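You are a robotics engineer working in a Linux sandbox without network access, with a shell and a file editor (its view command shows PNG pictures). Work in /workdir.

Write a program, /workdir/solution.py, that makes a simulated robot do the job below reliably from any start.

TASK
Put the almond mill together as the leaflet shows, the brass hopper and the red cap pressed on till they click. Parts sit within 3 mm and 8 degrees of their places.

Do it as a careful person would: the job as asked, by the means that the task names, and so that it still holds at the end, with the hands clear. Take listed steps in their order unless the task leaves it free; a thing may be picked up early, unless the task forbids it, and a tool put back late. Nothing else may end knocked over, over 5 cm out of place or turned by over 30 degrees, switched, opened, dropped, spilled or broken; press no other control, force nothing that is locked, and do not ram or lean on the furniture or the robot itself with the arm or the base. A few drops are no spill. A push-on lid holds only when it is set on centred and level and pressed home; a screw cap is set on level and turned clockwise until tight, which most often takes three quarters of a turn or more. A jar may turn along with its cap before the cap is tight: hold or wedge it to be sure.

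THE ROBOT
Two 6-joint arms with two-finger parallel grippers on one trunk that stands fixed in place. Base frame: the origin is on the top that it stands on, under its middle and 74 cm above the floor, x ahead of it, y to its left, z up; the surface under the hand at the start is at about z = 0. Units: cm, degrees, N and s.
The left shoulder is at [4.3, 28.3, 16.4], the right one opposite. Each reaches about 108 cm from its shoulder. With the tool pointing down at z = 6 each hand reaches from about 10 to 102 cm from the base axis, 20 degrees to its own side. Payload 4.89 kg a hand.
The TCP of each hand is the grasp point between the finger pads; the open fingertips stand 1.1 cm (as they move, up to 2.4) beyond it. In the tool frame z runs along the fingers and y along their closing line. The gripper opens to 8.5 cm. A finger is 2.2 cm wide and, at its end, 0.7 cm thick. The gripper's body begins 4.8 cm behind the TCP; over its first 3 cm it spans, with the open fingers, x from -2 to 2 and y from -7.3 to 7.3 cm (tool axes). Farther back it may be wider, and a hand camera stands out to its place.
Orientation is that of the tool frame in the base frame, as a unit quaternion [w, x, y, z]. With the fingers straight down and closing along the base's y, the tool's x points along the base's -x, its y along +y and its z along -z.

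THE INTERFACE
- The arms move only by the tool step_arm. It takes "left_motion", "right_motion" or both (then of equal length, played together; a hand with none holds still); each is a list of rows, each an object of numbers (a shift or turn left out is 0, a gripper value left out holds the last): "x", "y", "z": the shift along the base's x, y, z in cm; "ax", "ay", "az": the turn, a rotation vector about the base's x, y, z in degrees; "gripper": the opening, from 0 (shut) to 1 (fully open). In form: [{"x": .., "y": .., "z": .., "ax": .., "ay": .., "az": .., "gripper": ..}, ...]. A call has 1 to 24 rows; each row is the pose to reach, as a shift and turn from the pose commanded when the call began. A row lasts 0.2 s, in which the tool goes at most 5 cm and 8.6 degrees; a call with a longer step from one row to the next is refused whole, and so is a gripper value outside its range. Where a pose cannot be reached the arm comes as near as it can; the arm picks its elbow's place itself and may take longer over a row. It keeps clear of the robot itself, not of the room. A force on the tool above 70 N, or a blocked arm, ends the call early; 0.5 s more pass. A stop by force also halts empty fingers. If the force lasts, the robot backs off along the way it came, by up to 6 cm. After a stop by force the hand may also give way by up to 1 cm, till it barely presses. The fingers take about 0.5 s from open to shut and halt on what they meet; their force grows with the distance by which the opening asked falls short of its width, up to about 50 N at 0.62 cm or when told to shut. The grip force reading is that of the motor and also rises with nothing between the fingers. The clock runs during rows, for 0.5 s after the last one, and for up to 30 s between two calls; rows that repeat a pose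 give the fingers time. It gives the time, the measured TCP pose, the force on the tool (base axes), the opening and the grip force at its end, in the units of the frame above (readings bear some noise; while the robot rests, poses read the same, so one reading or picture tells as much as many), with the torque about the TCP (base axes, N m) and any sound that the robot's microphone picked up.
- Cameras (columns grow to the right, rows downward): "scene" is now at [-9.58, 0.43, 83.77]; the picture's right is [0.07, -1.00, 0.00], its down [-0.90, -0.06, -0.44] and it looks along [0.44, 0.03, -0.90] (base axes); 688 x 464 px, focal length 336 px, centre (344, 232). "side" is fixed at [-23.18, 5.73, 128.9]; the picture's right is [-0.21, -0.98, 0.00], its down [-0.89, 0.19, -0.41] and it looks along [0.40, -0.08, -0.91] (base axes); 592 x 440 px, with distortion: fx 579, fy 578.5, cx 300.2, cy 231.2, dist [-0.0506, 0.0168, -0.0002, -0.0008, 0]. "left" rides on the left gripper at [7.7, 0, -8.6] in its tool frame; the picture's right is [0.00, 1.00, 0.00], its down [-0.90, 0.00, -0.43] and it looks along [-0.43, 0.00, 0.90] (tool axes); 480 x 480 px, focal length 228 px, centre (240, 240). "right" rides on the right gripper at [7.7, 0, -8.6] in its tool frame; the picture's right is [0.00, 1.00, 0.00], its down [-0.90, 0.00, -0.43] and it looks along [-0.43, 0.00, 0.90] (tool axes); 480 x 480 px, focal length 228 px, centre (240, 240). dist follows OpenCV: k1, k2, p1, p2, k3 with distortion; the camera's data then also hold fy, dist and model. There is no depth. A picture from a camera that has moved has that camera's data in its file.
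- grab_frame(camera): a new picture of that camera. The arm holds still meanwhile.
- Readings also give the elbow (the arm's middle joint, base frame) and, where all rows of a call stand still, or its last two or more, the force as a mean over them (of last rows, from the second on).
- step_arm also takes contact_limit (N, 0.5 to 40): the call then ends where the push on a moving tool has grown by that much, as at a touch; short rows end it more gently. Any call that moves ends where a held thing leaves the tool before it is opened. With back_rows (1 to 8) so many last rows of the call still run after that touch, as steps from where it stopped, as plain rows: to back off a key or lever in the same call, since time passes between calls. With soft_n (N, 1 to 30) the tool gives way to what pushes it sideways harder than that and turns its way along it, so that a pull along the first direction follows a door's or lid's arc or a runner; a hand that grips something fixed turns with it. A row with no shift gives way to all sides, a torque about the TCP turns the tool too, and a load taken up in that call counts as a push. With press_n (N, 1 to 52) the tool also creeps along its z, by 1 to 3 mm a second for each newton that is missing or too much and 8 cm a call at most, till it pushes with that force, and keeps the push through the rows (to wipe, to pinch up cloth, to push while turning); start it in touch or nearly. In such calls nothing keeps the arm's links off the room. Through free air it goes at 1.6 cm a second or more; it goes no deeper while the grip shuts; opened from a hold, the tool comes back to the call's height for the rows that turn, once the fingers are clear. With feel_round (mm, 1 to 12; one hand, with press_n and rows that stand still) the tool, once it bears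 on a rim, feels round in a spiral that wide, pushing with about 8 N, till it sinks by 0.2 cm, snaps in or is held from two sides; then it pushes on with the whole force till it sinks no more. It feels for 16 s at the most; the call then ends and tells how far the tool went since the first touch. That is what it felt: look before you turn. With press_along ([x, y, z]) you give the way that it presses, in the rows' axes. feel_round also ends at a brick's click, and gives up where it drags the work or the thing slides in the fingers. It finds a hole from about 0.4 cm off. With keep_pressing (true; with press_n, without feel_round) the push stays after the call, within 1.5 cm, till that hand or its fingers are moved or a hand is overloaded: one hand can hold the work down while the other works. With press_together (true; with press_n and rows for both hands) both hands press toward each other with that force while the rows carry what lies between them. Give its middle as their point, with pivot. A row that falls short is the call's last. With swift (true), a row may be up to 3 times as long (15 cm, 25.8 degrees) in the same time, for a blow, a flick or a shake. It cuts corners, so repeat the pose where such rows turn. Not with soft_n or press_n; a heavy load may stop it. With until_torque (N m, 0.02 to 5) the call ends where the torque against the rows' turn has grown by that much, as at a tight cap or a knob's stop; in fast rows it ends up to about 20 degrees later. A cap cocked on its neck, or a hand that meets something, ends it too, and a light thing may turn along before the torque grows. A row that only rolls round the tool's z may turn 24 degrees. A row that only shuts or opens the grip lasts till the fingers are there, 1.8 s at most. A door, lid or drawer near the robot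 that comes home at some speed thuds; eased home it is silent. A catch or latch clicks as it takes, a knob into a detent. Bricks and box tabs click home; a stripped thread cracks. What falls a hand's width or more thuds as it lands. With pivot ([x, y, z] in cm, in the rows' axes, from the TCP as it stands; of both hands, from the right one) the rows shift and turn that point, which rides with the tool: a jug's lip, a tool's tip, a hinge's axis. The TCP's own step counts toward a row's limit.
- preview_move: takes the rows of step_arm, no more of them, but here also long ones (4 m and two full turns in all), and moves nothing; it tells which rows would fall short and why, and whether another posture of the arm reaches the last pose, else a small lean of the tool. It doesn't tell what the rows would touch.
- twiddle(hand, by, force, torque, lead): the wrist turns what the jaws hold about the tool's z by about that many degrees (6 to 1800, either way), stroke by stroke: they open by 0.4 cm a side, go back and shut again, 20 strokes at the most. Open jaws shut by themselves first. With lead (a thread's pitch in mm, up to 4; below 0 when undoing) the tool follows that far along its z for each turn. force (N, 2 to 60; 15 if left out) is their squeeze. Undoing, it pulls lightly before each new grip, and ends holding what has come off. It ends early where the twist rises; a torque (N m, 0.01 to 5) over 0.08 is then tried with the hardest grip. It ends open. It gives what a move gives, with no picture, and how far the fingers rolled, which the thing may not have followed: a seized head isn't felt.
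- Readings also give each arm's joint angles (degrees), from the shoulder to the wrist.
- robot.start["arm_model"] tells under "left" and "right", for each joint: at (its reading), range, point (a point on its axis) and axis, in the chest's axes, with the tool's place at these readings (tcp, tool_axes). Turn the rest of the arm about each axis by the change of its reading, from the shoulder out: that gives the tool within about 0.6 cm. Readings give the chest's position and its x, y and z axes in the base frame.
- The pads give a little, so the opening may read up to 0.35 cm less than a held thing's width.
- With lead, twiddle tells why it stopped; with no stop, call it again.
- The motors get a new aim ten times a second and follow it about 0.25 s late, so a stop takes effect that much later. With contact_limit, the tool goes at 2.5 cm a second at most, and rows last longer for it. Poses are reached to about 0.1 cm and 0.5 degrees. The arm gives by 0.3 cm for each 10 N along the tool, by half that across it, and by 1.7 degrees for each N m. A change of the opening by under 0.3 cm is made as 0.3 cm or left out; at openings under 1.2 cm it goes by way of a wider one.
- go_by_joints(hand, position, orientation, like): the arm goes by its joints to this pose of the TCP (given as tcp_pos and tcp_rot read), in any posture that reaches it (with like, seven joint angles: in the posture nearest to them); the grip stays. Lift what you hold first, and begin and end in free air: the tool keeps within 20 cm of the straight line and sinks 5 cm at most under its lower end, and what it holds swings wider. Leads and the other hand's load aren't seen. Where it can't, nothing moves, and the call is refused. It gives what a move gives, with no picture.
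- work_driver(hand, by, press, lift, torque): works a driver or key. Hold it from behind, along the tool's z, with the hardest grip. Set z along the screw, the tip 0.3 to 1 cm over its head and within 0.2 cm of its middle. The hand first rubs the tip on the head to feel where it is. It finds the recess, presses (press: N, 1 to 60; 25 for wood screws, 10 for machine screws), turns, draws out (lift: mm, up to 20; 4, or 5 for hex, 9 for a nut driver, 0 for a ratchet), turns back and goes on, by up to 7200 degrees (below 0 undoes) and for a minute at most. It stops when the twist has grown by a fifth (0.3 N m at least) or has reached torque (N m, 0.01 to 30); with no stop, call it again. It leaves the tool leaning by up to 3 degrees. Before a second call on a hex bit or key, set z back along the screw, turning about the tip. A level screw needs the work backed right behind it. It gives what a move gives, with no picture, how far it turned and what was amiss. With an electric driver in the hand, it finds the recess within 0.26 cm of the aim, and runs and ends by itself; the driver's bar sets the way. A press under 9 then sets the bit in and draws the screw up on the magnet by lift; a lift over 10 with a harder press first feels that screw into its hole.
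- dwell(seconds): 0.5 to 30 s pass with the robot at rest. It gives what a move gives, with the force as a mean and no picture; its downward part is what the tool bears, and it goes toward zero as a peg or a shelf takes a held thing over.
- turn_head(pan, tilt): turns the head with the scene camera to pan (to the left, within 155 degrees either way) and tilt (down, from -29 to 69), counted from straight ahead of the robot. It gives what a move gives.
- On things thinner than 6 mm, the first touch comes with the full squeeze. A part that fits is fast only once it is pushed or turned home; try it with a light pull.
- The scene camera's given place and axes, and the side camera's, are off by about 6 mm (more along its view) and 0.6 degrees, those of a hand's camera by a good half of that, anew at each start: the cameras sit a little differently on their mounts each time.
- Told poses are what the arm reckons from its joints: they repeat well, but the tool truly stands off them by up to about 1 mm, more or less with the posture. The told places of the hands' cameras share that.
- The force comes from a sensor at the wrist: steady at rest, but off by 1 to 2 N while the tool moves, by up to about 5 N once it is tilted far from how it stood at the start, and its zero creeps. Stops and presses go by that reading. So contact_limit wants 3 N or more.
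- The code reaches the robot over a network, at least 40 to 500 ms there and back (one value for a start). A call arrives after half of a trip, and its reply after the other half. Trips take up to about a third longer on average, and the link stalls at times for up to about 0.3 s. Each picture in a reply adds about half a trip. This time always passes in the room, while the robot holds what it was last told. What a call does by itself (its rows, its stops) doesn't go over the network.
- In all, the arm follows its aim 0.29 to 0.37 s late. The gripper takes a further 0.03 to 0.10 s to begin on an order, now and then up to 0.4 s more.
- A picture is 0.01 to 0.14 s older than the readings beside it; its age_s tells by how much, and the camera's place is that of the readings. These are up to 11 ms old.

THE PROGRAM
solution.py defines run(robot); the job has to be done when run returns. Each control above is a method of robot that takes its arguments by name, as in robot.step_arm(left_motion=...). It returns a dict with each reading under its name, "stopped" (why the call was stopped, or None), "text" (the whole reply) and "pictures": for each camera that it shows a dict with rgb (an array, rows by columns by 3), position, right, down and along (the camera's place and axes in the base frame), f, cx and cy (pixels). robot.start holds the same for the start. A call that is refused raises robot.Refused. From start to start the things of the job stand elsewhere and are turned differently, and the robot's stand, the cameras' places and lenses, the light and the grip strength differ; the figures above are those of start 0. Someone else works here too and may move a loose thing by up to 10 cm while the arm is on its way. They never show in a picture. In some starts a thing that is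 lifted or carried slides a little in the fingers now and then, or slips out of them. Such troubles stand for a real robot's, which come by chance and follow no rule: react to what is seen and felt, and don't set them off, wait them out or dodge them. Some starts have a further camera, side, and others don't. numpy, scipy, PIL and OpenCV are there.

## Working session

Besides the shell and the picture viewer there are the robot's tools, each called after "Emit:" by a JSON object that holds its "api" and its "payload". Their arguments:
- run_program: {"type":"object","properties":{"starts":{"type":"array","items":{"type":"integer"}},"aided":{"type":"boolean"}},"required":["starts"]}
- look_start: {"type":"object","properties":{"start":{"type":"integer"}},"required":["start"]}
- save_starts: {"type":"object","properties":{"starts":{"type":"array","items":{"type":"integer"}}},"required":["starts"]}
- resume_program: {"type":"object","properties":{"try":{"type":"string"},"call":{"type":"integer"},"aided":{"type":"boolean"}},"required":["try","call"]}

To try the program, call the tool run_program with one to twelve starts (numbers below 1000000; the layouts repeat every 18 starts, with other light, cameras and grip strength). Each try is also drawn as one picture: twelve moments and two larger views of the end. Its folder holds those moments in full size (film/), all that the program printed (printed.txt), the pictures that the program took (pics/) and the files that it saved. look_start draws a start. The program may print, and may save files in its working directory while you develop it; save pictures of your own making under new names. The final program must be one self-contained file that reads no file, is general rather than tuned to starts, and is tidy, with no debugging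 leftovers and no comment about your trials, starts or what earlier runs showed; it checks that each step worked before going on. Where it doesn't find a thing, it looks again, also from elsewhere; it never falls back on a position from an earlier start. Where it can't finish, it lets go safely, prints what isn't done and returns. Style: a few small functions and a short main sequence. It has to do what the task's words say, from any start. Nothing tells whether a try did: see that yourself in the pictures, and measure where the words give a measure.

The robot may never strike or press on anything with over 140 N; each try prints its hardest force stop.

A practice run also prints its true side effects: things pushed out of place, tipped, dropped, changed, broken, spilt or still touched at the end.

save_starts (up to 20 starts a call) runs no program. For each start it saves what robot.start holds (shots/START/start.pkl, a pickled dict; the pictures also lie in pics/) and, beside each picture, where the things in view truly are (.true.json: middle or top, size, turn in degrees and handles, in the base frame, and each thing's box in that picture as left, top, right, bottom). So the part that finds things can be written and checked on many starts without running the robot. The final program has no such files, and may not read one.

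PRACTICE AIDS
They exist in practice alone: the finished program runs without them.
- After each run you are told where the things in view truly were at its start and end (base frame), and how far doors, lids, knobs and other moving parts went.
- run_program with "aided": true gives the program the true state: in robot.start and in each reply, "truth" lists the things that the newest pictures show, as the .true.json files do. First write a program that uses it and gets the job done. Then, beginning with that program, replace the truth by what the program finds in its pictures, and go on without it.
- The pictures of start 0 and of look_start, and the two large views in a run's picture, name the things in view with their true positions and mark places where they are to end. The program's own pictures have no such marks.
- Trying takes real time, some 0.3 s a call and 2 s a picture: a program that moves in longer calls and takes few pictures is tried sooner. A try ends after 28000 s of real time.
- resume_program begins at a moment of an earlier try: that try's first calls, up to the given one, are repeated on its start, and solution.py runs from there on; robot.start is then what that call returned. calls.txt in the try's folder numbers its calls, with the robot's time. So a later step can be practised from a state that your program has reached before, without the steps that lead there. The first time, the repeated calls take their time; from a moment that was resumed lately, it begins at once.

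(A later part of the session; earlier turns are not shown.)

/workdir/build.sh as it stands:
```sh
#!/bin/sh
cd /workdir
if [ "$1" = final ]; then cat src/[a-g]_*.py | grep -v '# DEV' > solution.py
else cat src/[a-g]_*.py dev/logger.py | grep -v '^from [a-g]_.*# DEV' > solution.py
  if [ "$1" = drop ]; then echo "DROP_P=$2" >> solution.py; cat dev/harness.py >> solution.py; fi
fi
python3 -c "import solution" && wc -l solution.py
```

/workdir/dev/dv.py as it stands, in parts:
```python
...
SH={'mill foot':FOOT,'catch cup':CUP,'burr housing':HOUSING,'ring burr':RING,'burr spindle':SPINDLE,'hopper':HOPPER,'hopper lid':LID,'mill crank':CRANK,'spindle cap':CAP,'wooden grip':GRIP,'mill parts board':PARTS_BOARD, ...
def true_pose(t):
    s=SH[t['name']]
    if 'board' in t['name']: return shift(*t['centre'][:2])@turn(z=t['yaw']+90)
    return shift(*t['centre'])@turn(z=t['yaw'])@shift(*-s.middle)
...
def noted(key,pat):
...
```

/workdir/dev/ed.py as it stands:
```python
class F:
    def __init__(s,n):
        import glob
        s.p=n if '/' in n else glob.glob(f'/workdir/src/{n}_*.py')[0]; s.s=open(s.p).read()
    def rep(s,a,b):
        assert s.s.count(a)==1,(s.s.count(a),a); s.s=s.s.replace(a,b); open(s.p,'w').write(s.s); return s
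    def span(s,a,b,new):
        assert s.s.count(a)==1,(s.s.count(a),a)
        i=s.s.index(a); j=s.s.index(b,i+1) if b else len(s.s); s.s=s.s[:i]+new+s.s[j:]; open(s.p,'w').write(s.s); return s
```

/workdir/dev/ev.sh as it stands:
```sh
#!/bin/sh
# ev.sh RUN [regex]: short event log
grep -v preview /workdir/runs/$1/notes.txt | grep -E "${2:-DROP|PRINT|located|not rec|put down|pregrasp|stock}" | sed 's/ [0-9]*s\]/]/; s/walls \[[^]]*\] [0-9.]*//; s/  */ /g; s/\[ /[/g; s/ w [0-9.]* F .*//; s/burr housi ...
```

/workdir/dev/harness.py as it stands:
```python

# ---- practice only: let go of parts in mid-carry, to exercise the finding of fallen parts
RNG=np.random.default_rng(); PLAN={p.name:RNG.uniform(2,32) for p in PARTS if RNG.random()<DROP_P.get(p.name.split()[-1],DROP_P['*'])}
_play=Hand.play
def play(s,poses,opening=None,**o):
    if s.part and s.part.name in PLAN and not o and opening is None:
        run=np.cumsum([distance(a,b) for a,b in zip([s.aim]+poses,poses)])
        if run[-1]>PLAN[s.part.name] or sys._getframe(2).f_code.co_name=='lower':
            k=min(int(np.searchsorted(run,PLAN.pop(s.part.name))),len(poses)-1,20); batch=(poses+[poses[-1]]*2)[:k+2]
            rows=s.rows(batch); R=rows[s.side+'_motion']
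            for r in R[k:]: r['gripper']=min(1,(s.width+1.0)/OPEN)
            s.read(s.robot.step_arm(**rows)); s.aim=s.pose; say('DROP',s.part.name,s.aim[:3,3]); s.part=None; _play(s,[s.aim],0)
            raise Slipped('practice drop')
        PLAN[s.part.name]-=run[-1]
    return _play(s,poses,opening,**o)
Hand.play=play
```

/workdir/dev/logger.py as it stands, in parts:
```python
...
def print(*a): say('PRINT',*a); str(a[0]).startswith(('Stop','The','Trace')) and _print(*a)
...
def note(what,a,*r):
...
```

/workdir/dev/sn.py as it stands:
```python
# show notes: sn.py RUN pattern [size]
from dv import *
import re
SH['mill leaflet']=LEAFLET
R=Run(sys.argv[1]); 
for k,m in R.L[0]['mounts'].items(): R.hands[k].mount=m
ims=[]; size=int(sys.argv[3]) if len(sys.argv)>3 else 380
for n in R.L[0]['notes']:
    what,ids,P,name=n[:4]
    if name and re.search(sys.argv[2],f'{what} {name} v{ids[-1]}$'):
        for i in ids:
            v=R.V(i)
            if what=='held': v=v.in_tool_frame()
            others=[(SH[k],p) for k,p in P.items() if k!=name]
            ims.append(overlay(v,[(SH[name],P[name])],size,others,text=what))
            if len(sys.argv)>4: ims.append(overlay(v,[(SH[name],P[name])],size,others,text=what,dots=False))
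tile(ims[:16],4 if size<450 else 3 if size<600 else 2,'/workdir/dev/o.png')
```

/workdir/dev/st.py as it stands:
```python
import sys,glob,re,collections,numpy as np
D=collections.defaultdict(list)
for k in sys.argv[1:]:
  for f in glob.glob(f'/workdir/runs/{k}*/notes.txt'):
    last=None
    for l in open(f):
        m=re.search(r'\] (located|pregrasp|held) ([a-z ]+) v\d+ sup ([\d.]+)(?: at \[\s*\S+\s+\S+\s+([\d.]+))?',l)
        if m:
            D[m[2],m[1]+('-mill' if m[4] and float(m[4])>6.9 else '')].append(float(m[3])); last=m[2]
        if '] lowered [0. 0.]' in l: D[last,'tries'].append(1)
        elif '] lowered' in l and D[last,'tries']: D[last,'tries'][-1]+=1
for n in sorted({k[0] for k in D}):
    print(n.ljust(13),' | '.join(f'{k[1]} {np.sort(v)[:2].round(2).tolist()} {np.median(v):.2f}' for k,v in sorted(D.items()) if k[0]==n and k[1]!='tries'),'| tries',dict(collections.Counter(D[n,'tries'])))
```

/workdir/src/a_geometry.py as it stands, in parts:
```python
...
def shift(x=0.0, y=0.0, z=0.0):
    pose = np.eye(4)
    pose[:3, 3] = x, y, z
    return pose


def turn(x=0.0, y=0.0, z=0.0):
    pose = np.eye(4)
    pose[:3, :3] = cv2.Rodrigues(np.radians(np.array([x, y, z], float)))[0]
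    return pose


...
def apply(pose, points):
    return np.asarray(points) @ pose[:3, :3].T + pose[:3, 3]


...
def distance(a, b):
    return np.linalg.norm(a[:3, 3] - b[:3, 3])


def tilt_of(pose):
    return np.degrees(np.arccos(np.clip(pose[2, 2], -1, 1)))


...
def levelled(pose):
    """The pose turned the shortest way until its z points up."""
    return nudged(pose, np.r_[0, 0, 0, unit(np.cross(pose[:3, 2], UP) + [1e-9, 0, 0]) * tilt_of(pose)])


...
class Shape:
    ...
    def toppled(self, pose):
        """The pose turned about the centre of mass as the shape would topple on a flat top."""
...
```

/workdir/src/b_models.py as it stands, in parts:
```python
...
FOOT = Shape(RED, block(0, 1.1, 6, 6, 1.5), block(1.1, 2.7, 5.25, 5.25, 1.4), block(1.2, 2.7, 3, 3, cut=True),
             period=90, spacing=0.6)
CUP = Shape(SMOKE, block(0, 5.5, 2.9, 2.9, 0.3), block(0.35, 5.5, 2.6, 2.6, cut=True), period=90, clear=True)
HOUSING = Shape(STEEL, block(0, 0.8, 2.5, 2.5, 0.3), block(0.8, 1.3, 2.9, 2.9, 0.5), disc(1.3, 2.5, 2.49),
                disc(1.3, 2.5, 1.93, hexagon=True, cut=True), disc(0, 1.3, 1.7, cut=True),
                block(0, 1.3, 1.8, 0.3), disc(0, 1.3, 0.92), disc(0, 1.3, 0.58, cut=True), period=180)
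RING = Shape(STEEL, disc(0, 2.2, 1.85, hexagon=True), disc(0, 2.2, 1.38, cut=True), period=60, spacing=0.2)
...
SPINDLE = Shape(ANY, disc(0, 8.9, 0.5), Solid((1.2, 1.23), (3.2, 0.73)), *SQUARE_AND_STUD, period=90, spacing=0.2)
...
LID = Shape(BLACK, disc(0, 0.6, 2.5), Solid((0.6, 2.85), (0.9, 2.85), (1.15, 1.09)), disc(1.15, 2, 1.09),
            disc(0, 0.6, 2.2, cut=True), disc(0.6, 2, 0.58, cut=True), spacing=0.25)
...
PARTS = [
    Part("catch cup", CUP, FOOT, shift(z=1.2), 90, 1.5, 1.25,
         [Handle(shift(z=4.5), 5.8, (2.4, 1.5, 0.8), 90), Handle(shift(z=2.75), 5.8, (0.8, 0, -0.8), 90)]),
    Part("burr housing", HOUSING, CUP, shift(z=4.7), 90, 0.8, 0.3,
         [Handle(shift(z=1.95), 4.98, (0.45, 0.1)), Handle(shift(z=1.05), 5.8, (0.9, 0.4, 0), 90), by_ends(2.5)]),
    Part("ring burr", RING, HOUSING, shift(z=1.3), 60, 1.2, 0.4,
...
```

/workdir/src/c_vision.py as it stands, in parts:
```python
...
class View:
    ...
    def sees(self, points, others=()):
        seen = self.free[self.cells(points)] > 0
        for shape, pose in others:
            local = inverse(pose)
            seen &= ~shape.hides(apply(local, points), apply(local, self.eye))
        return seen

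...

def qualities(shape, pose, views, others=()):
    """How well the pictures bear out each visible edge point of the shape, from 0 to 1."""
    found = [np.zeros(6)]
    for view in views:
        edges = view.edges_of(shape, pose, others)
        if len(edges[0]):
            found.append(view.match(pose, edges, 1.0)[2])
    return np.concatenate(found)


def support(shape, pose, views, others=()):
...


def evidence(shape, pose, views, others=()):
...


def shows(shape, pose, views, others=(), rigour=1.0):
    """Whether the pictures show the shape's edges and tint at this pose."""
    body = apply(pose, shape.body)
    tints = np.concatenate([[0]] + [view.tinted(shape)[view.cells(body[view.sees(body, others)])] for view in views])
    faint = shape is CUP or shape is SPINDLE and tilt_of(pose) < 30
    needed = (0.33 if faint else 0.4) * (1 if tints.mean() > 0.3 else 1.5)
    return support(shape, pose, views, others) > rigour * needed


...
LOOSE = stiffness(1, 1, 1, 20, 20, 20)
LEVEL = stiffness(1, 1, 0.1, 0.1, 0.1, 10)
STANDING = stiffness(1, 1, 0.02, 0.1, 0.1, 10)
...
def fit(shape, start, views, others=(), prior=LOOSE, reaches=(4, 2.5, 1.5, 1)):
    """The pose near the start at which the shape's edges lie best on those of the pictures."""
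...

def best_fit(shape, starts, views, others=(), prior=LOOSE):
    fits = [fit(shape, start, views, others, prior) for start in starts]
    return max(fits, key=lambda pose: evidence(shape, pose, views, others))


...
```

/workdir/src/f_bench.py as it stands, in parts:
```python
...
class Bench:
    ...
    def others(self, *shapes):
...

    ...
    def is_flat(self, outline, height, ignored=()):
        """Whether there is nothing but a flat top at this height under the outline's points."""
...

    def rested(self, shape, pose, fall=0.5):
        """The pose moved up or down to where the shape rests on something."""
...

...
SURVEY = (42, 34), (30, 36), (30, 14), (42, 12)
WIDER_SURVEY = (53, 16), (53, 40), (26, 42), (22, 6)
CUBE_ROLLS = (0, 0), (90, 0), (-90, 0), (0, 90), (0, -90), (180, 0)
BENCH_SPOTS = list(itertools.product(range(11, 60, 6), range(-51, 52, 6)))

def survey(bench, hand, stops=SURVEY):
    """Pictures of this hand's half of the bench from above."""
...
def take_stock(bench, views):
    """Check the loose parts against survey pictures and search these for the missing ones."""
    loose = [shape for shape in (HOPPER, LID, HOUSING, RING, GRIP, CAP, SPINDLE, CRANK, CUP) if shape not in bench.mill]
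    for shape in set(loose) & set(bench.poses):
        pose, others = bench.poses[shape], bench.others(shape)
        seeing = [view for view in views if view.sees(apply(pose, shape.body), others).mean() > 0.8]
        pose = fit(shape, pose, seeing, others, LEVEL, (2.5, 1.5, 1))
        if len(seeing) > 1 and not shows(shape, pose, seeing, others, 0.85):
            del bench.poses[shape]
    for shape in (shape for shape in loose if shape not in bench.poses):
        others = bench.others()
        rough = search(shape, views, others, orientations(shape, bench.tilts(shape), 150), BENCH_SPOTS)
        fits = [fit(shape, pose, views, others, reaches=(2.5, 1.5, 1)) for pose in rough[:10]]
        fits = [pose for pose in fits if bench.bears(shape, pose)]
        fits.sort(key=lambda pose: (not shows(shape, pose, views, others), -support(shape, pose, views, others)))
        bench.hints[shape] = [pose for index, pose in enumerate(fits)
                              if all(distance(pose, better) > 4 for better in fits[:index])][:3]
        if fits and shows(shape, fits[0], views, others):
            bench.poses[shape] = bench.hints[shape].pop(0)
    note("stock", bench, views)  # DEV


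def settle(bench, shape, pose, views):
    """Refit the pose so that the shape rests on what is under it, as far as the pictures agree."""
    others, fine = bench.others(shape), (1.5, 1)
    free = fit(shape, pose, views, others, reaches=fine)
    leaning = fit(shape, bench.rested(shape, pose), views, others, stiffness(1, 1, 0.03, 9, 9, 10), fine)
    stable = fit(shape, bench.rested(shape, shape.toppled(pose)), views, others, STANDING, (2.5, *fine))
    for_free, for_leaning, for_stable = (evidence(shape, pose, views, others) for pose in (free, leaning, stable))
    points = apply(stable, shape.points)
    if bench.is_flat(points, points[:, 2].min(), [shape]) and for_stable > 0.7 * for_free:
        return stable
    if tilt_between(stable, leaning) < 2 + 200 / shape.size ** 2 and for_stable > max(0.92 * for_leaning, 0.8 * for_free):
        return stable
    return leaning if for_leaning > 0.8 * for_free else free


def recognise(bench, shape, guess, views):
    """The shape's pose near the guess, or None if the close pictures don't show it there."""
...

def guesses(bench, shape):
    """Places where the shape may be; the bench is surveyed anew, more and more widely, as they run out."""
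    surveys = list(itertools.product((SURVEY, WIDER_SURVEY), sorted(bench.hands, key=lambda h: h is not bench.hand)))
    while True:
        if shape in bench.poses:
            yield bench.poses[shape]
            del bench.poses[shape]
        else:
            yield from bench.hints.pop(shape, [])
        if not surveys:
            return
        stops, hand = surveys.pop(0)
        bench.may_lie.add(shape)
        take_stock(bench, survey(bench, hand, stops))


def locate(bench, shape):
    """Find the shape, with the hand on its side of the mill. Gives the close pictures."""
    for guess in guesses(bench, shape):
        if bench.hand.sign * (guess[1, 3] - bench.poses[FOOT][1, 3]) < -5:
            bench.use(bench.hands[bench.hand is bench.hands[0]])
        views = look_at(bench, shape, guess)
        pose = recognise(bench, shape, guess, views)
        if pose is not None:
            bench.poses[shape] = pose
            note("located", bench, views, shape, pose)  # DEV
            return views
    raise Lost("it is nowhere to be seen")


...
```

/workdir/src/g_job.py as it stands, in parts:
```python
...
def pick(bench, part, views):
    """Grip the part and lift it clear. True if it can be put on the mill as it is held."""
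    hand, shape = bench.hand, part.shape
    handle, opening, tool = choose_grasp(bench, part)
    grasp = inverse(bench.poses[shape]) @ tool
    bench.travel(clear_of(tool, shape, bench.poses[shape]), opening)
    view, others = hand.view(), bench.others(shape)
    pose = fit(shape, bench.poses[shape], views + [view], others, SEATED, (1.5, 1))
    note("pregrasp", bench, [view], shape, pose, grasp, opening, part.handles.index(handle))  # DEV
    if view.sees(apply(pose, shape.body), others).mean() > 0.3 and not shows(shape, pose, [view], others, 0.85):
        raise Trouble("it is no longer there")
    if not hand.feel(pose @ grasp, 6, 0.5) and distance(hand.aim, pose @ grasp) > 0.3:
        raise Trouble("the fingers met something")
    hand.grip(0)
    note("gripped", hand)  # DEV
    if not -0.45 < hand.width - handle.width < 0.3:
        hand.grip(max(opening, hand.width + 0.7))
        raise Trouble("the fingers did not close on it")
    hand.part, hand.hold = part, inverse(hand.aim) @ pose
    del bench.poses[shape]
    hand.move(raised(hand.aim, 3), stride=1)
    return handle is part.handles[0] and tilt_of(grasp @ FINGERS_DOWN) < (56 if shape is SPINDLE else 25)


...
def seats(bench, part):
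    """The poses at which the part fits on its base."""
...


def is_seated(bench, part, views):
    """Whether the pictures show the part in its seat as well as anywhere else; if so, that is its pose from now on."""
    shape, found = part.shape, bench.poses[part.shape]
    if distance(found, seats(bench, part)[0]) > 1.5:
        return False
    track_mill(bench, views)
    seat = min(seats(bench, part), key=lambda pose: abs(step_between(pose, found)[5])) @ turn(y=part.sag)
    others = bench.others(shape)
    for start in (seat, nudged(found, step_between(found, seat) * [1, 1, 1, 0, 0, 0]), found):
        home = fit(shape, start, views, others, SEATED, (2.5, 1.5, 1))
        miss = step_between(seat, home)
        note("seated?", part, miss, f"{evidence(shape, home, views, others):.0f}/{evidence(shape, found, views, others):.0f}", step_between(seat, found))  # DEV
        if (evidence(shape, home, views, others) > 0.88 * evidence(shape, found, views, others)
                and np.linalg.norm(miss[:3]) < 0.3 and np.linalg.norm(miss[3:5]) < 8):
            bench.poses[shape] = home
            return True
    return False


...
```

```bash
cd /workdir; cat > dev/cup3.py <<'EOF'
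from dv import *
from f_bench import *
from multiprocessing import Pool
def job(key):
    out=[]
    for n,(b,sh,V) in enumerate(noted(key,'^stock')):
        t=b.truth['catch cup']
        if np.linalg.norm(b.poses[FOOT][:2,3]-t['centre'][:2])<1: break
        if sum(v.sees(np.array([t['centre']]))[0] for v in V)<2: continue
        b.poses.pop(CUP,None); b.mill=[s for s in SH.values() if s is not CUP]
        if n: b.may_lie.add(CUP)
        take_stock(b,V); H=([b.poses[CUP]] if CUP in b.poses else [])+b.hints[CUP]
        out.append(('' if CUP in b.poses else '?')+','.join(f'{support(CUP,p,V,b.others(CUP)):.2f}'[1:]+'T'*int(np.linalg.norm(apply(p,CUP.middle)-t['centre'])<1.5) for p in H))
    for b,sh,V in noted(key,'(located|not recognised) catch cup'):
        t=b.truth['catch cup']
        if V[-1].i>14: b.may_lie.add(CUP)
        g=b.poses[CUP]; near=np.linalg.norm((apply(g,CUP.middle)-t['centre'])[:2])<2; p=recognise(b,CUP,g,V)
        if p is None: out.append('MISS' if near else '-')
        else: out.append('ok' if np.linalg.norm(apply(p,CUP.middle)-t['centre'])<.6 and abs(tilt_of(p)-t['tilt'])<6 else f'BAD{V[-1].i}:{support(CUP,p,V,b.others(CUP)):.2f}:{tilt_of(p):.0f}/{t["tilt"]}')
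    print(key,*out)
if __name__=='__main__':
    cv2.setNumThreads(1); Pool(2).map(job,[f.split('/')[-1] for f in sorted(glob.glob('/workdir/runs/'+sys.argv[1]))],1)
EOF
time ./py cup3.py '01[467]_start*'
```

```text
014_start1 .49T ok ok
014_start13 .46T,.24 ok ok
014_start15 .43T ok ok
014_start2 .43T,.12 ok ok
014_start3 .34T,.15 ok ok
014_start11 .48T,.20,.20 .60T,.53T,.30 .55T,.53T,.40 - ok ok - - - ok ok
014_start4 .38T,.12 ok BAD23:0.41:0/0
014_start6 .42T,.15 ok ok
016_start0 .54T ok ok
016_start10 .45T,.16 ok ok
016_start12 .42T ok ok
016_start16 .45T ok BAD29:0.61:179/0
016_start14 .50T,.24 .54T,.54T,.21 ok ok
016_start17 .56T,.17 ok ok
016_start8 .42T ok ok
016_start9 .45T,.20,.14 ok BAD19:0.55:177/0
017_start13 .46T,.24 ok ok
017_start16 .45T .50T,.50T ok - BAD23:0.50:90/0 ok
017_start11 .48T,.20,.20 .58T,.53T,.32T - - - - - ok ok ok ok ok
017_start3 .33T,.19 ok ok
017_start2 .43T,.12 .42T,.20 ok - ok ok
017_start7 .43T,.15 .48T,.47T,.22 .43T ok - - - - - - ok ok ok MISS
real	2m40.622s
user	4m38.020s
sys	0m9.230s
```

```bash
cd /workdir; dev/ev.sh 014_start4 'cup|lowered' | head -16 | tail -7; cat > dev/fp1.py <<'EOF'
from dv import *
from g_job import *
import collections
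D=collections.defaultdict(list)
for key in ['016_start0','016_start8','016_start9','016_start12','016_start14','017_start13','017_start11']:
    for b,sh,V in noted(key,'^located'):
        i=[p.shape for p in PARTS].index(sh)
        if i<8 and distance(b.poses[sh],seats(b,PARTS[i])[0])<.4:
            n=PARTS[i+1]; o=b.others(n.shape); p=fit(n.shape,seats(b,n)[0],V,o,LEVEL)
            D[n.name].append(f'{support(n.shape,p,V,o):.2f}'+'!'*int(shows(n.shape,p,V,o)))
for k,v in D.items(): print(k,*v)
EOF
./py fp1.py
```

```text
[59] lowered [0.01 -0.08] short 1.89
[61] held cup v20 sup 0.47 sc 0.46/0.37 change [-0.02 0.01 0.02 0.01 -0.02 -0.1 ] err [-0.01 -0.06 0.56] tilt 0/2 dyaw 0
[63] lowered [0.06 0.08] short 1.96
[65] held cup v21 sup 0.46 sc 0.46/0.36 change [-0.01 0. 0.01 0.06 0.1 -0.05] err [-0.06 -0.01 0.53] tilt 0/2 dyaw 0
[67] lowered [-0.11 -0.02] short 0.69
[73] located cup v23 sup 0.46 at [25.4 6.5 4.9] err [-0.09 -0.02 0.88] tilt 0/0 dyaw -0
[73] seated? cup [0.05 -0.02 0. -0.45 -0.07 0.11] 292/225 [-0.06 -0.06 0.89 0.01 -0.05 0.05]
burr housing 0.27 0.27 0.31 0.31 0.32 0.27 0.31
ring burr 0.40 0.41! 0.36 0.37 0.32 0.44! 0.40!
burr spindle 0.15 0.16 0.15 0.11 0.13 0.15 0.12
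hopper 0.33 0.27 0.26 0.34 0.30 0.27 0.27
hopper lid 0.55 0.57 0.56 0.55 0.60! 0.52 0.57
mill crank 0.15 0.20 0.16 0.20 0.16 0.17 0.17
spindle cap 0.42 0.41 0.31 0.37 0.38 0.35 0.45
wooden grip 0.19 0.17 0.20 0.19 0.18 0.19 0.19
```

```bash
cd /workdir; ./py st.py 017 | cut -c1-190; grep -h "pregrasp.*sup 0.\(3[0-9]\|4[0-4]\)" runs/01[467]*/notes.txt | grep -v "cup\|burr spin" | cut -c1-190; grep -h "not recog.*sup 0.[4-9]" runs/017*/notes.txt | cut -c1-150
```

```text
burr housing  held [0.54, 0.57] 0.67 | located [0.62, 0.65] 0.74 | located-mill [0.74, 0.76] 0.78 | pregrasp [0.56, 0.62] 0.70 | tries {24: 12, 1: 5}
burr spindle  held [0.51, 0.52] 0.56 | located [0.5, 0.54] 0.57 | located-mill [0.47, 0.49] 0.51 | pregrasp [0.46, 0.47] 0.50 | tries {1: 4}
catch cup     held [0.24, 0.28] 0.58 | located [0.32, 0.34] 0.46 | pregrasp [0.17, 0.21] 0.49 | tries {3: 1, 6: 2, 1: 2, 24: 1, 9: 1}
hopper        held [0.57, 0.67] 0.69 | located [0.69, 0.69] 0.71 | located-mill [0.68, 0.73] 0.74 | pregrasp [0.14, 0.33] 0.70 | tries {1: 3, 2: 1}
hopper lid    held [0.6, 0.61] 0.62 | located [0.75, 0.76] 0.77 | located-mill [0.74, 0.76] 0.77 | pregrasp [0.64, 0.65] 0.70 | tries {1: 4}
mill crank    held [0.5, 0.54] 0.61 | located [0.59, 0.62] 0.68 | located-mill [0.7, 0.71] 0.71 | pregrasp [0.58, 0.58] 0.61 | tries {1: 4, 24: 2}
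ring burr     held [0.64, 0.64] 0.68 | located [0.73, 0.74] 0.81 | located-mill [0.73, 0.76] 0.76 | pregrasp [0.7, 0.73] 0.79 | tries {1: 5}
spindle cap   held [0.49, 0.52] 0.60 | located [0.61, 0.61] 0.70 | located-mill [0.66, 0.71] 0.73 | pregrasp [0.38, 0.41] 0.56 | tries {1: 3, 3: 1}
wooden grip   held [0.61, 0.63] 0.69 | located [0.67, 0.74] 0.76 | located-mill [0.72, 0.76] 0.77 | pregrasp [0.41, 0.42] 0.55 | tries {1: 2, 2: 2}
[339 572s] pregrasp spindle cap v100 sup 0.39 at [ 24.  -11.8   1.9] err [-0.05 -0.01 -0.03] tilt 90/88 lean 40 yaw 1 tcp [-1.71  0.    2.24] open 4.2 handle 0
[440 727s] pregrasp spindle cap v127 sup 0.39 at [ 41.4 -17.2   1.9] err [-0.04  0.04 -0.  ] tilt 90/88 lean 50 yaw 16 tcp [-2.17  0.    2.11] open 4.2 handle 0
[478 786s] pregrasp spindle cap v137 sup 0.40 at [ 37.4 -18.5   1.8] err [-0.05 -0.01 -0.03] tilt 180/180 lean 130 yaw 29 tcp [ 1.49 -0.86 -1.15] open 4.2 handle 0
[497 817s] pregrasp spindle cap v142 sup 0.43 at [ 39.9 -15.8   1.9] err [-0.01  0.06  0.01] tilt 90/88 lean 60 yaw -4 tcp [ 1.83 -1.06  1.57] open 4.2 handle 0
[194 389s] pregrasp hopper lid v56 sup 0.44 at [ 14.5 -15.3   1.7] err [-0.03  0.02  0.09] tilt 17/17 lean 0 yaw 16 tcp [-0.    0.    3.66] open 4.6 handle 0
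[269 480s] pregrasp wooden grip v75 sup 0.37 at [ 16.2 -23.5   1.3] err [-0.02  0.    0.08] tilt 88/84 lean 40 yaw 18 tcp [-1.56  0.    3.51] open 5.0 handle 0
[608 981s] pregrasp wooden grip v171 sup 0.42 at [ 42.6 -20.4   2.9] err [ 0.04 -0.29  0.09] tilt 30/0 lean 0 yaw 12 tcp [ 0.  -0.   3.7] open 4.0 handle 0
[779 1259s] pregrasp spindle cap v214 sup 0.43 at [32.1 -4.   1. ] err [-0.   -0.25  0.07] tilt 80/88 lean 50 yaw 89 tcp [0.   1.94 1.92] open 3.2 handle 0
[801 1294s] pregrasp spindle cap v219 sup 0.41 at [ 30.4 -10.    1.8] err [ 0.04 -0.04 -0.03] tilt 180/180 lean 130 yaw -18 tcp [ 1.44  0.39 -0.96] open 4.2 handle 0
[839 1353s] pregrasp spindle cap v229 sup 0.38 at [ 30.  -10.1   1.9] err [ 0.04  0.02 -0.  ] tilt 90/90 lean 40 yaw 1 tcp [ 1.65 -0.95  2.47] open 4.2 handle 0
[226 417s] pregrasp hopper v69 sup 0.33 at [37.6 -9.8  3.9] err [ 0.04  0.13 -0.05] tilt 90/90 lean 40 yaw -87 tcp [ 0.07 -0.27  4.77] open 8.1 handle 0
[417 677s] pregrasp wooden grip v121 sup 0.41 at [ 25.9 -10.4   2.9] err [-0.05 -0.06  0.15] tilt 13/0 lean 0 yaw 16 tcp [0.  0.  3.7] open 5.0 handle 0
[723 1133s] not recognised mill crank v196 sup 0.54 at [35.3 -4.6 -0.3] err [-2.47  3.58 -2.8 ] tilt 112/6 dyaw 28
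[369 609s] not recognised spindle cap v105 sup 0.73 at [ 43.4 -20.5   0.3] err [ 1.59  3.34 -1.53] tilt 104/0
```

```bash
cd /workdir; dev/ev.sh 017_start11 'wooden|lowered' | tail -8; cat > dev/gr1.py <<'EOF'
from dv import *
from g_job import *
for f in sorted(glob.glob('/workdir/runs/01[467]_start*')):
    key=f.split('/')[-1]
    for b,sh,V in noted(key,'^located (wooden grip|spindle cap)'):
        t=b.truth[b.note[3]]; p=b.poses[sh]; o=b.others(sh)
        if abs(tilt_of(p)-t['tilt'])>4.5:
            c=sh.centre; up=fit(sh,b.rested(sh,levelled(p@shift(*c))@shift(*-c)),V,o,LEVEL); tp=fit(sh,true_pose(t),V,o,LEVEL)
            print(key,b.note[3],V[-1].i,t['centre'],f'{tilt_of(p):.0f}/{t["tilt"]}',*[f'{support(sh,q,V,o):.2f}/{evidence(sh,q,V,o):.0f}' for q in (p,up,tp)])
EOF
./py gr1.py;  ./py sn.py 017_start11 'located wooden grip v170' 420 raw
```

```text
[608] pre grip v171 sup 0.42 lean 0 yaw 12 tcp [0. -0. 3.7] open 4.0 handle 0
[614] held grip v172 sup 0.63 sc 0.59/0.39 change [-0.09 0.01 -0.01 -0.01 0.77 0.07] err [0.14 -0.03 -0.14] tilt 3/5
[616] held grip v173 sup 0.70 sc 0.69/0.51 change [0.01 0.01 -0.01 -0.08 0.2 0.1 ] err [0.17 0. -0.15] tilt 3/5
[619] lowered [0. 0.] short 0.15
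[625] located grip v175 sup 0.79 at [33.5 -3. 17.6] err [0.08 0.01 0.07] tilt 2/3
[625] seated? grip [-0.01 0.05 0.01 -0.02 0.05 0.19] 65/85 [-0.05 0.03 0.22 -0.76 0.4 6.19]
[625] seated? grip [-0.04 0.03 0.01 -0.72 0.36 6.19] 65/85 [-0.05 0.03 0.22 -0.76 0.4 6.19]
[625] seated? grip [-0.05 0.03 0.22 -0.76 0.4 6.16] 85/85 [-0.05 0.03 0.22 -0.76 0.4 6.19]
014_start13 spindle cap 74 [32.1, -3.8, 0.9] 0/88 0.45/24 0.46/27 0.48/30
014_start13 spindle cap 83 [30.1, -12.0, 1.9] 90/85 0.54/34 0.40/16 0.42/20
014_start3 spindle cap 93 [37.6, -20.3, 1.9] 90/85 0.60/46 0.37/15 0.39/18
017_start11 wooden grip 170 [42.6, -20.1, 2.8] 30/0 0.67/66 0.72/69 0.72/71
017_start13 spindle cap 211 [32.1, -3.8, 0.9] 80/88 0.61/46 0.40/19 0.42/23
017_start2 wooden grip 120 [25.9, -10.3, 2.8] 13/0 0.74/63 0.65/50 0.67/52
```

View /workdir/dev/o.png

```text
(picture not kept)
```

```bash
cd /workdir; cat > dev/e5.py <<'EOF'
from ed import F
F('c').rep('''    faint = shape is CUP or shape is SPINDLE and tilt_of(pose) < 30
    needed = (0.33 if faint else 0.4) * (1 if tints.mean() > 0.3 else 1.5)
''','''    needed = LEAST_SUPPORT.get(shape, 0.4) + (0 if tints.mean() > 0.3 else 0.17)
''').rep('''def qualities(''','''LEAST_SUPPORT = {CUP: 0.33, RING: 0.5, HOUSING: 0.45, LID: 0.47}


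def qualities(''')
F('f').rep('''    stable = fit(shape, bench.rested(shape, shape.toppled(pose)), views, others, STANDING, (2.5, *fine))
''','''    upright = levelled(pose @ shift(*shape.centre)) @ shift(*-shape.centre)
    starts = [bench.rested(shape, start) for start in [shape.toppled(pose)] + [upright] * int(tilt_of(pose) < 45)]
    stable = best_fit(shape, starts, views, others, STANDING, (2.5, *fine))
''').rep('''    if bench.is_flat(points, points[:, 2].min(), [shape]) and for_stable > 0.7 * for_free:''','''    if for_stable > for_free * (0.7 if bench.is_flat(points, points[:, 2].min(), [shape]) else 1):''')
F('c').rep('''def best_fit(shape, starts, views, others=(), prior=LOOSE):
    fits = [fit(shape, start, views, others, prior) for start in starts]''','''def best_fit(shape, starts, views, others=(), prior=LOOSE, reaches=(4, 2.5, 1.5, 1)):
    fits = [fit(shape, start, views, others, prior, reaches) for start in starts]''')
F('g').rep('[view], others, 0.85)','[view], others, 0.7)').rep('np.linalg.norm(miss[:3]) < 0.3','np.linalg.norm(miss[:3]) < 0.35') \
 .rep('''@ turn(y=part.sag)


def press(''','''@ turn(y=part.sag)
    bench.may_lie.discard(part.shape)


def press(''')
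F('f').span('def guesses(','def locate(','''def guesses(bench, shape):
    """Places where the shape may be; as they run out, the bench is surveyed anew, then the mill, then more widely."""
    for stops in ((), SURVEY, WIDER_SURVEY):
        for hand in sorted(bench.hands, key=lambda hand: hand is not bench.hand):
            if stops:
                bench.may_lie.add(shape)
                take_stock(bench, survey(bench, hand, stops))
            if shape in bench.poses:
                yield bench.poses[shape]
                del bench.poses[shape]
            yield from bench.hints.pop(shape, [])
        if stops is SURVEY:
            for x, y in MILL_SPOTS:
                yield bench.rested(shape, bench.poses[FOOT] @ shift(x, y, 20), 20)


''').rep('''            bench.poses[shape] = pose
            note("located"''','''            bench.poses[shape], bench.hints[shape] = pose, []
            note("located"''').rep('BENCH_SPOTS =','MILL_SPOTS = (1.6, 0), (-1.6, 0), (4.3, 4.3), (4.3, -4.3), (-4.3, -4.3), (-4.3, 4.3)\nBENCH_SPOTS =') \
 .rep('''        bench.hints[shape] = [pose for index, pose in enumerate(fits)
                              if all(distance(pose, better) > 4 for better in fits[:index])][:3]''','''        middles = [pose @ shift(*shape.middle) for pose in fits]
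        bench.hints[shape] = [pose for index, pose in enumerate(fits)
                              if all(distance(middles[index], better) > 3 for better in middles[:index])][:3]''')
EOF
./py e5.py; ./build.sh drop "{'*':0.6,'cup':0.8,'spindle':0.8}"
```

```text
1458 solution.py
```

Emit:
{"api": "run_program", "payload": {"starts": [0,1,4,5,6,7], "aided": true}}

```text
start 0: the program ran to its end; ended at 708 s after 342 calls; force stops 0; side effects: none; picture: runs/018_start0/film.png
truly, at the start (base frame, cm): mill foot middle [26.8, 6.3, 1.4], turned -173.0 degrees; catch cup middle [29.0, 24.7, 3.8], turned 66.0 degrees; burr housing middle [19.1, 19.9, 2.2], turned -30.0 degrees; ring burr middle [42.4, 27.7, 2.1], turned 43.0 degrees; burr spindle middle [37.3, 24.8, 6.6], turned -87.0 degrees; hopper lid middle [26.2, -9.9, 2.0], turned -169.0 degrees; mill crank middle [21.0, -28.4, 2.4], turned 159.0 degrees; wooden grip middle [25.7, -18.8, 2.8], turned 175.0 degrees; hopper middle [39.4, -9.3, 4.1], turned 144.0 degrees; spindle cap middle [22.1, -22.7, 1.8], turned -98.0 degrees; mill leaflet middle [57.6, 5.3, 13.3], turned -89.0 degrees; mill parts board middle [31.0, 30.0, 1.2], turned -87.0 degrees; crank board middle [31.6, -18.7, 1.0], turned -89.0 degrees
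truly, at the end (base frame, cm): mill foot middle [26.8, 6.3, 1.4], turned -173.0 degrees; catch cup middle [26.7, 6.4, 4.0], turned 97.0 degrees; burr housing middle [26.7, 6.4, 7.2], turned -173.0 degrees; ring burr middle [26.7, 6.4, 8.3], turned 7.0 degrees; burr spindle middle [29.0, 22.2, 1.8], turned 95.0 degrees; hopper lid middle [26.2, -9.9, 2.0], turned -169.0 degrees; mill crank middle [21.0, -28.4, 2.4], turned 159.0 degrees; wooden grip middle [25.7, -18.8, 2.8], turned 175.0 degrees; hopper middle [39.4, -9.3, 4.1], turned 144.0 degrees; spindle cap middle [22.1, -22.7, 1.8], turned -98.0 degrees; napkin middle [33.6, -48.8, 3.2], its own corners [[34.8, -41.5, 0.0], [39.9, -49.2, 0.4], [32.7, -56.8, 0.1], [29.3, -49.5, 3.5]], 19% lying open; mill parts board middle [31.0, 30.0, 1.2], turned -87.0 degrees; crank board middle [31.6, -18.7, 1.0], turned -89.0 degrees
Stopped: the burr spindle could not be put on. Not done: burr spindle, hopper, hopper lid, mill crank, spindle cap, wooden grip

start 1: the program ran to its end; ended at 1015 s after 546 calls; force stops 0; side effects: none; picture: runs/018_start1/film.png
truly, at the start (base frame, cm): mill foot middle [40.5, 2.3, 1.4], turned -101.0 degrees; catch cup middle [39.5, 32.3, 3.8], turned -174.0 degrees; burr housing middle [36.2, 15.8, 2.3], turned 88.0 degrees; ring burr middle [23.5, 28.9, 1.8], turned 99.0 degrees; burr spindle middle [43.3, 19.5, 6.6], turned -85.0 degrees; hopper lid middle [24.5, -22.4, 1.8], turned -172.0 degrees; mill crank middle [34.5, -11.4, 2.1], turned -138.0 degrees; wooden grip middle [20.0, -16.0, 1.8], turned -64.0 degrees; hopper middle [44.7, -20.5, 4.1], turned 29.0 degrees; spindle cap middle [24.9, -29.4, 1.8], turned -72.0 degrees; mill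 leaflet middle [62.5, 6.1, 13.3], turned -92.0 degrees; crank board middle [37.3, -21.8, 1.0], turned -94.0 degrees; mill parts board middle [36.9, 24.5, 1.2], turned -85.0 degrees; napkin middle [38.6, -53.8, 3.2], its own corners [[39.8, -46.5, 0.0], [44.9, -54.2, 0.4], [37.7, -61.8, 0.1], [34.3, -54.5, 3.5]], 19% lying open
truly, at the end (base frame, cm): mill foot middle [40.5, 2.3, 1.4], turned -101.0 degrees; catch cup middle [40.5, 2.3, 3.9], turned 169.0 degrees; burr housing middle [40.4, 2.3, 7.1], turned 79.0 degrees; ring burr middle [40.4, 2.3, 8.3], turned 139.0 degrees; burr spindle middle [40.4, 2.3, 11.4], turned -99.0 degrees; hopper lid middle [40.4, 2.3, 13.8], turned -67.0 degrees; mill crank middle [39.8, -1.4, 16.5], turned -99.0 degrees; wooden grip middle [39.2, -5.1, 17.5], turned -77.0 degrees; hopper middle [40.4, 2.3, 10.3], turned 33.0 degrees; spindle cap middle [40.4, 2.2, 16.9], turned -48.0 degrees; napkin middle [38.6, -53.8, 3.2], its own corners [[39.8, -46.5, 0.0], [44.9, -54.2, 0.4], [37.7, -61.8, 0.1], [34.3, -54.5, 3.5]], 19% lying open; mill parts board middle [36.9, 24.5, 1.2], turned -85.0 degrees; crank board middle [37.3, -21.8, 1.0], turned -94.0 degrees
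The mill is put together.

start 4: the program ran to its end; ended at 342 s after 159 calls; force stops 0; side effects: none; picture: runs/018_start4/film.png
truly, at the start (base frame, cm): mill foot middle [25.4, 6.5, 1.4], turned -176.0 degrees; catch cup middle [39.4, 34.0, 3.8], turned -160.0 degrees; burr housing middle [19.9, 32.3, 2.3], turned -53.0 degrees; ring burr middle [13.7, 21.7, 1.8], turned 113.0 degrees; burr spindle middle [32.7, 22.5, 6.6], turned -95.0 degrees; hopper lid middle [14.5, -15.3, 1.6], turned -95.0 degrees; mill crank middle [21.2, -23.6, 2.6], turned -140.0 degrees; wooden grip middle [38.7, -13.8, 2.8], turned 11.0 degrees; hopper middle [31.6, -6.4, 4.1], turned 35.0 degrees; spindle cap middle [13.6, -7.5, 0.8], turned -83.0 degrees; mill leaflet middle [52.6, 5.0, 13.3], turned -90.0 degrees; crank board middle [27.8, -16.9, 1.0], turned -90.0 degrees
truly, at the end (base frame, cm): mill foot middle [25.4, 6.5, 1.4], turned -176.0 degrees; catch cup middle [43.9, 36.0, 3.3], turned -151.0 degrees; burr housing middle [19.9, 32.3, 2.3], turned -53.0 degrees; ring burr middle [13.7, 21.7, 1.8], turned 113.0 degrees; burr spindle middle [32.7, 22.5, 6.6], turned -95.0 degrees; hopper lid middle [14.5, -15.3, 1.6], turned -95.0 degrees; mill crank middle [21.2, -23.6, 2.6], turned -140.0 degrees; wooden grip middle [38.7, -13.8, 2.8], turned 11.0 degrees; hopper middle [31.6, -6.4, 4.1], turned 35.0 degrees; spindle cap middle [13.6, -7.5, 0.8], turned -83.0 degrees; napkin middle [28.6, -48.8, 3.2], its own corners [[29.8, -41.5, 0.0], [34.9, -49.1, 0.4], [27.7, -56.8, 0.1], [24.4, -49.5, 3.5]], 19% lying open; mill parts board middle [27.2, 28.5, 1.2], turned -95.0 degrees; crank board middle [27.8, -16.9, 1.0], turned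 -90.0 degrees
Stopped: the catch cup could not be put on. Not done: catch cup, burr housing, ring burr, burr spindle, hopper, hopper lid, mill crank, spindle cap, wooden grip

start 5: the program ran to its end; ended at 721 s after 432 calls; force stops 0; side effects: none; picture: runs/018_start5/film.png
truly, at the start (base frame, cm): mill foot middle [43.2, 3.1, 1.4], turned 169.0 degrees; catch cup middle [25.9, 36.5, 3.5], turned -146.0 degrees; burr housing middle [23.7, 24.4, 2.1], turned -161.0 degrees; ring burr middle [32.1, 21.9, 2.1], turned 42.0 degrees; burr spindle middle [42.7, 18.9, 6.6], turned -88.0 degrees; hopper lid middle [26.5, -15.0, 2.0], turned -151.0 degrees; mill crank middle [41.3, -33.7, 2.1], turned 114.0 degrees; wooden grip middle [36.7, -17.3, 2.8], turned -1.0 degrees; hopper middle [44.4, -9.7, 3.9], turned 72.0 degrees; spindle cap middle [34.8, -33.1, 1.8], turned -84.0 degrees; crank board middle [37.2, -22.4, 1.0], turned -90.0 degrees; mill leaflet middle [62.8, 2.2, 13.3], turned -91.0 degrees; mill parts board middle [36.5, 24.2, 1.2], turned -88.0 degrees; napkin middle [38.6, -53.8, 3.2], its own corners [[39.8, -46.5, 0.0], [44.9, -54.2, 0.4], [37.7, -61.8, 0.1], [34.3, -54.5, 3.5]], 19% lying open
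truly, at the end (base frame, cm): mill foot middle [43.2, 3.1, 1.4], turned 169.0 degrees; catch cup middle [43.2, 3.1, 4.0], turned -101.0 degrees; burr housing middle [43.2, 3.1, 7.2], turned 169.0 degrees; ring burr middle [43.2, 3.1, 8.3], turned 49.0 degrees; burr spindle middle [43.1, 3.1, 11.4], turned -99.0 degrees; hopper lid middle [43.1, 3.1, 13.8], turned -108.0 degrees; mill crank middle [39.5, 3.7, 16.5], turned 171.0 degrees; wooden grip middle [35.8, 4.3, 17.5], turned 7.0 degrees; hopper middle [43.2, 3.1, 10.3], turned 67.0 degrees; spindle cap middle [43.0, 3.2, 16.9], turned -94.0 degrees; napkin middle [38.6, -53.8, 3.2], its own corners [[39.8, -46.5, 0.0], [44.9, -54.2, 0.4], [37.7, -61.8, 0.1], [34.3, -54.5, 3.5]], 19% lying open; mill parts board middle [36.5, 24.2, 1.2], turned -87.0 degrees; crank board middle [37.2, -22.4, 1.0], turned -90.0 degrees
The mill is put together.

start 6: the program ran to its end; ended at 843 s after 527 calls; force stops 0; side effects: mill cup was dropped, not set down; mill hopper was dropped, not set down; mill housing was dropped, not set down; picture: runs/018_start6/film.png
truly, at the start (base frame, cm): mill foot middle [23.8, 0.8, 1.4], turned -132.0 degrees; catch cup middle [39.6, 27.8, 3.5], turned -89.0 degrees; burr housing middle [26.0, 28.3, 2.3], turned 90.0 degrees; ring burr middle [22.7, 36.2, 1.8], turned 53.0 degrees; burr spindle middle [31.9, 17.8, 6.6], turned -93.0 degrees; hopper lid middle [15.1, -16.7, 1.8], turned -31.0 degrees; mill crank middle [25.9, -28.0, 2.5], turned -55.0 degrees; wooden grip middle [32.4, -32.1, 2.8], turned 18.0 degrees; hopper middle [35.3, -23.8, 4.1], turned -4.0 degrees; spindle cap middle [36.5, -7.8, 0.8], turned -87.0 degrees; mill leaflet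 middle [52.9, 2.1, 13.3], turned -90.0 degrees; crank board middle [27.6, -22.0, 1.0], turned -91.0 degrees; mill parts board middle [26.2, 23.6, 1.2], turned -93.0 degrees; napkin middle [28.6, -53.8, 3.2], its own corners [[29.8, -46.5, 0.0], [34.9, -54.2, 0.4], [27.7, -61.8, 0.1], [24.3, -54.5, 3.5]], 19% lying open
truly, at the end (base frame, cm): mill foot middle [23.8, 0.8, 1.4], turned -132.0 degrees; catch cup middle [23.8, 0.9, 4.0], turned -132.0 degrees; burr housing middle [23.9, 0.8, 7.1], turned 138.0 degrees; ring burr middle [23.9, 0.9, 8.3], turned -102.0 degrees; burr spindle middle [23.8, 0.8, 11.4], turned -132.0 degrees; hopper lid middle [23.8, 0.8, 13.8], turned -23.0 degrees; mill crank middle [21.4, -1.9, 16.5], turned -132.0 degrees; wooden grip middle [18.9, -4.7, 17.5], turned 9.0 degrees; hopper middle [23.9, 0.8, 10.3], turned 11.0 degrees; spindle cap middle [23.8, 0.7, 16.9], turned -35.0 degrees; napkin middle [28.6, -53.8, 3.2], its own corners [[29.8, -46.5, 0.0], [34.9, -54.2, 0.4], [27.7, -61.8, 0.1], [24.3, -54.5, 3.5]], 19% lying open; mill parts board middle [26.2, 23.6, 1.2], turned -93.0 degrees; crank board middle [27.6, -21.9, 1.0], turned -91.0 degrees
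The mill is put together.

start 7: the program ran to its end; ended at 532 s after 269 calls; force stops 0; side effects: none; picture: runs/018_start7/film.png
truly, at the start (base frame, cm): mill foot middle [30.1, -3.5, 1.4], turned -100.0 degrees; catch cup middle [22.1, 20.8, 3.8], turned -23.0 degrees; burr housing middle [21.8, 30.6, 2.1], turned -47.0 degrees; ring burr middle [30.1, 15.9, 2.1], turned 74.0 degrees; burr spindle middle [38.0, 13.0, 6.6], turned -90.0 degrees; hopper lid middle [37.0, -35.8, 2.0], turned 16.0 degrees; mill crank middle [26.0, -30.1, 2.8], turned -90.0 degrees; wooden grip middle [40.9, -29.1, 2.8], turned -169.0 degrees; hopper middle [26.8, -19.0, 4.1], turned -83.0 degrees; spindle cap middle [27.3, -37.2, 1.8], turned 59.0 degrees; mill leaflet middle [55.5, -8.6, 13.3], turned -90.0 degrees; mill parts board middle [32.0, 18.5, 1.2], turned -90.0 degrees; crank board middle [32.0, -26.5, 1.0], turned -90.0 degrees
truly, at the end (base frame, cm): mill foot middle [30.1, -3.5, 1.4], turned -100.0 degrees; catch cup middle [30.2, -3.5, 4.0], turned -10.0 degrees; burr housing middle [30.2, -3.5, 7.2], turned -10.0 degrees; ring burr middle [30.2, -3.5, 8.3], turned 109.0 degrees; burr spindle middle [44.2, 0.9, 0.8], turned 169.0 degrees; hopper lid middle [37.0, -35.8, 2.0], turned 16.0 degrees; mill crank middle [26.0, -30.0, 2.8], turned -90.0 degrees; wooden grip middle [40.9, -29.1, 2.8], turned -169.0 degrees; hopper middle [26.8, -19.0, 4.1], turned -83.0 degrees; spindle cap middle [27.3, -37.2, 1.8], turned 59.0 degrees; napkin middle [33.6, -58.8, 3.2], its own corners [[34.8, -51.5, 0.0], [39.9, -59.2, 0.4], [32.7, -66.8, 0.1], [29.3, -59.5, 3.5]], 19% lying open; crank board middle [32.0, -26.5, 1.0], turned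 -90.0 degrees; mill parts board middle [32.0, 18.4, 1.2], turned -90.0 degrees; mill leaflet middle [55.5, -8.6, 13.3], turned -90.0 degrees
Stopped: the burr spindle could not be put on. Not done: burr spindle, hopper, hopper lid, mill crank, spindle cap, wooden grip
```

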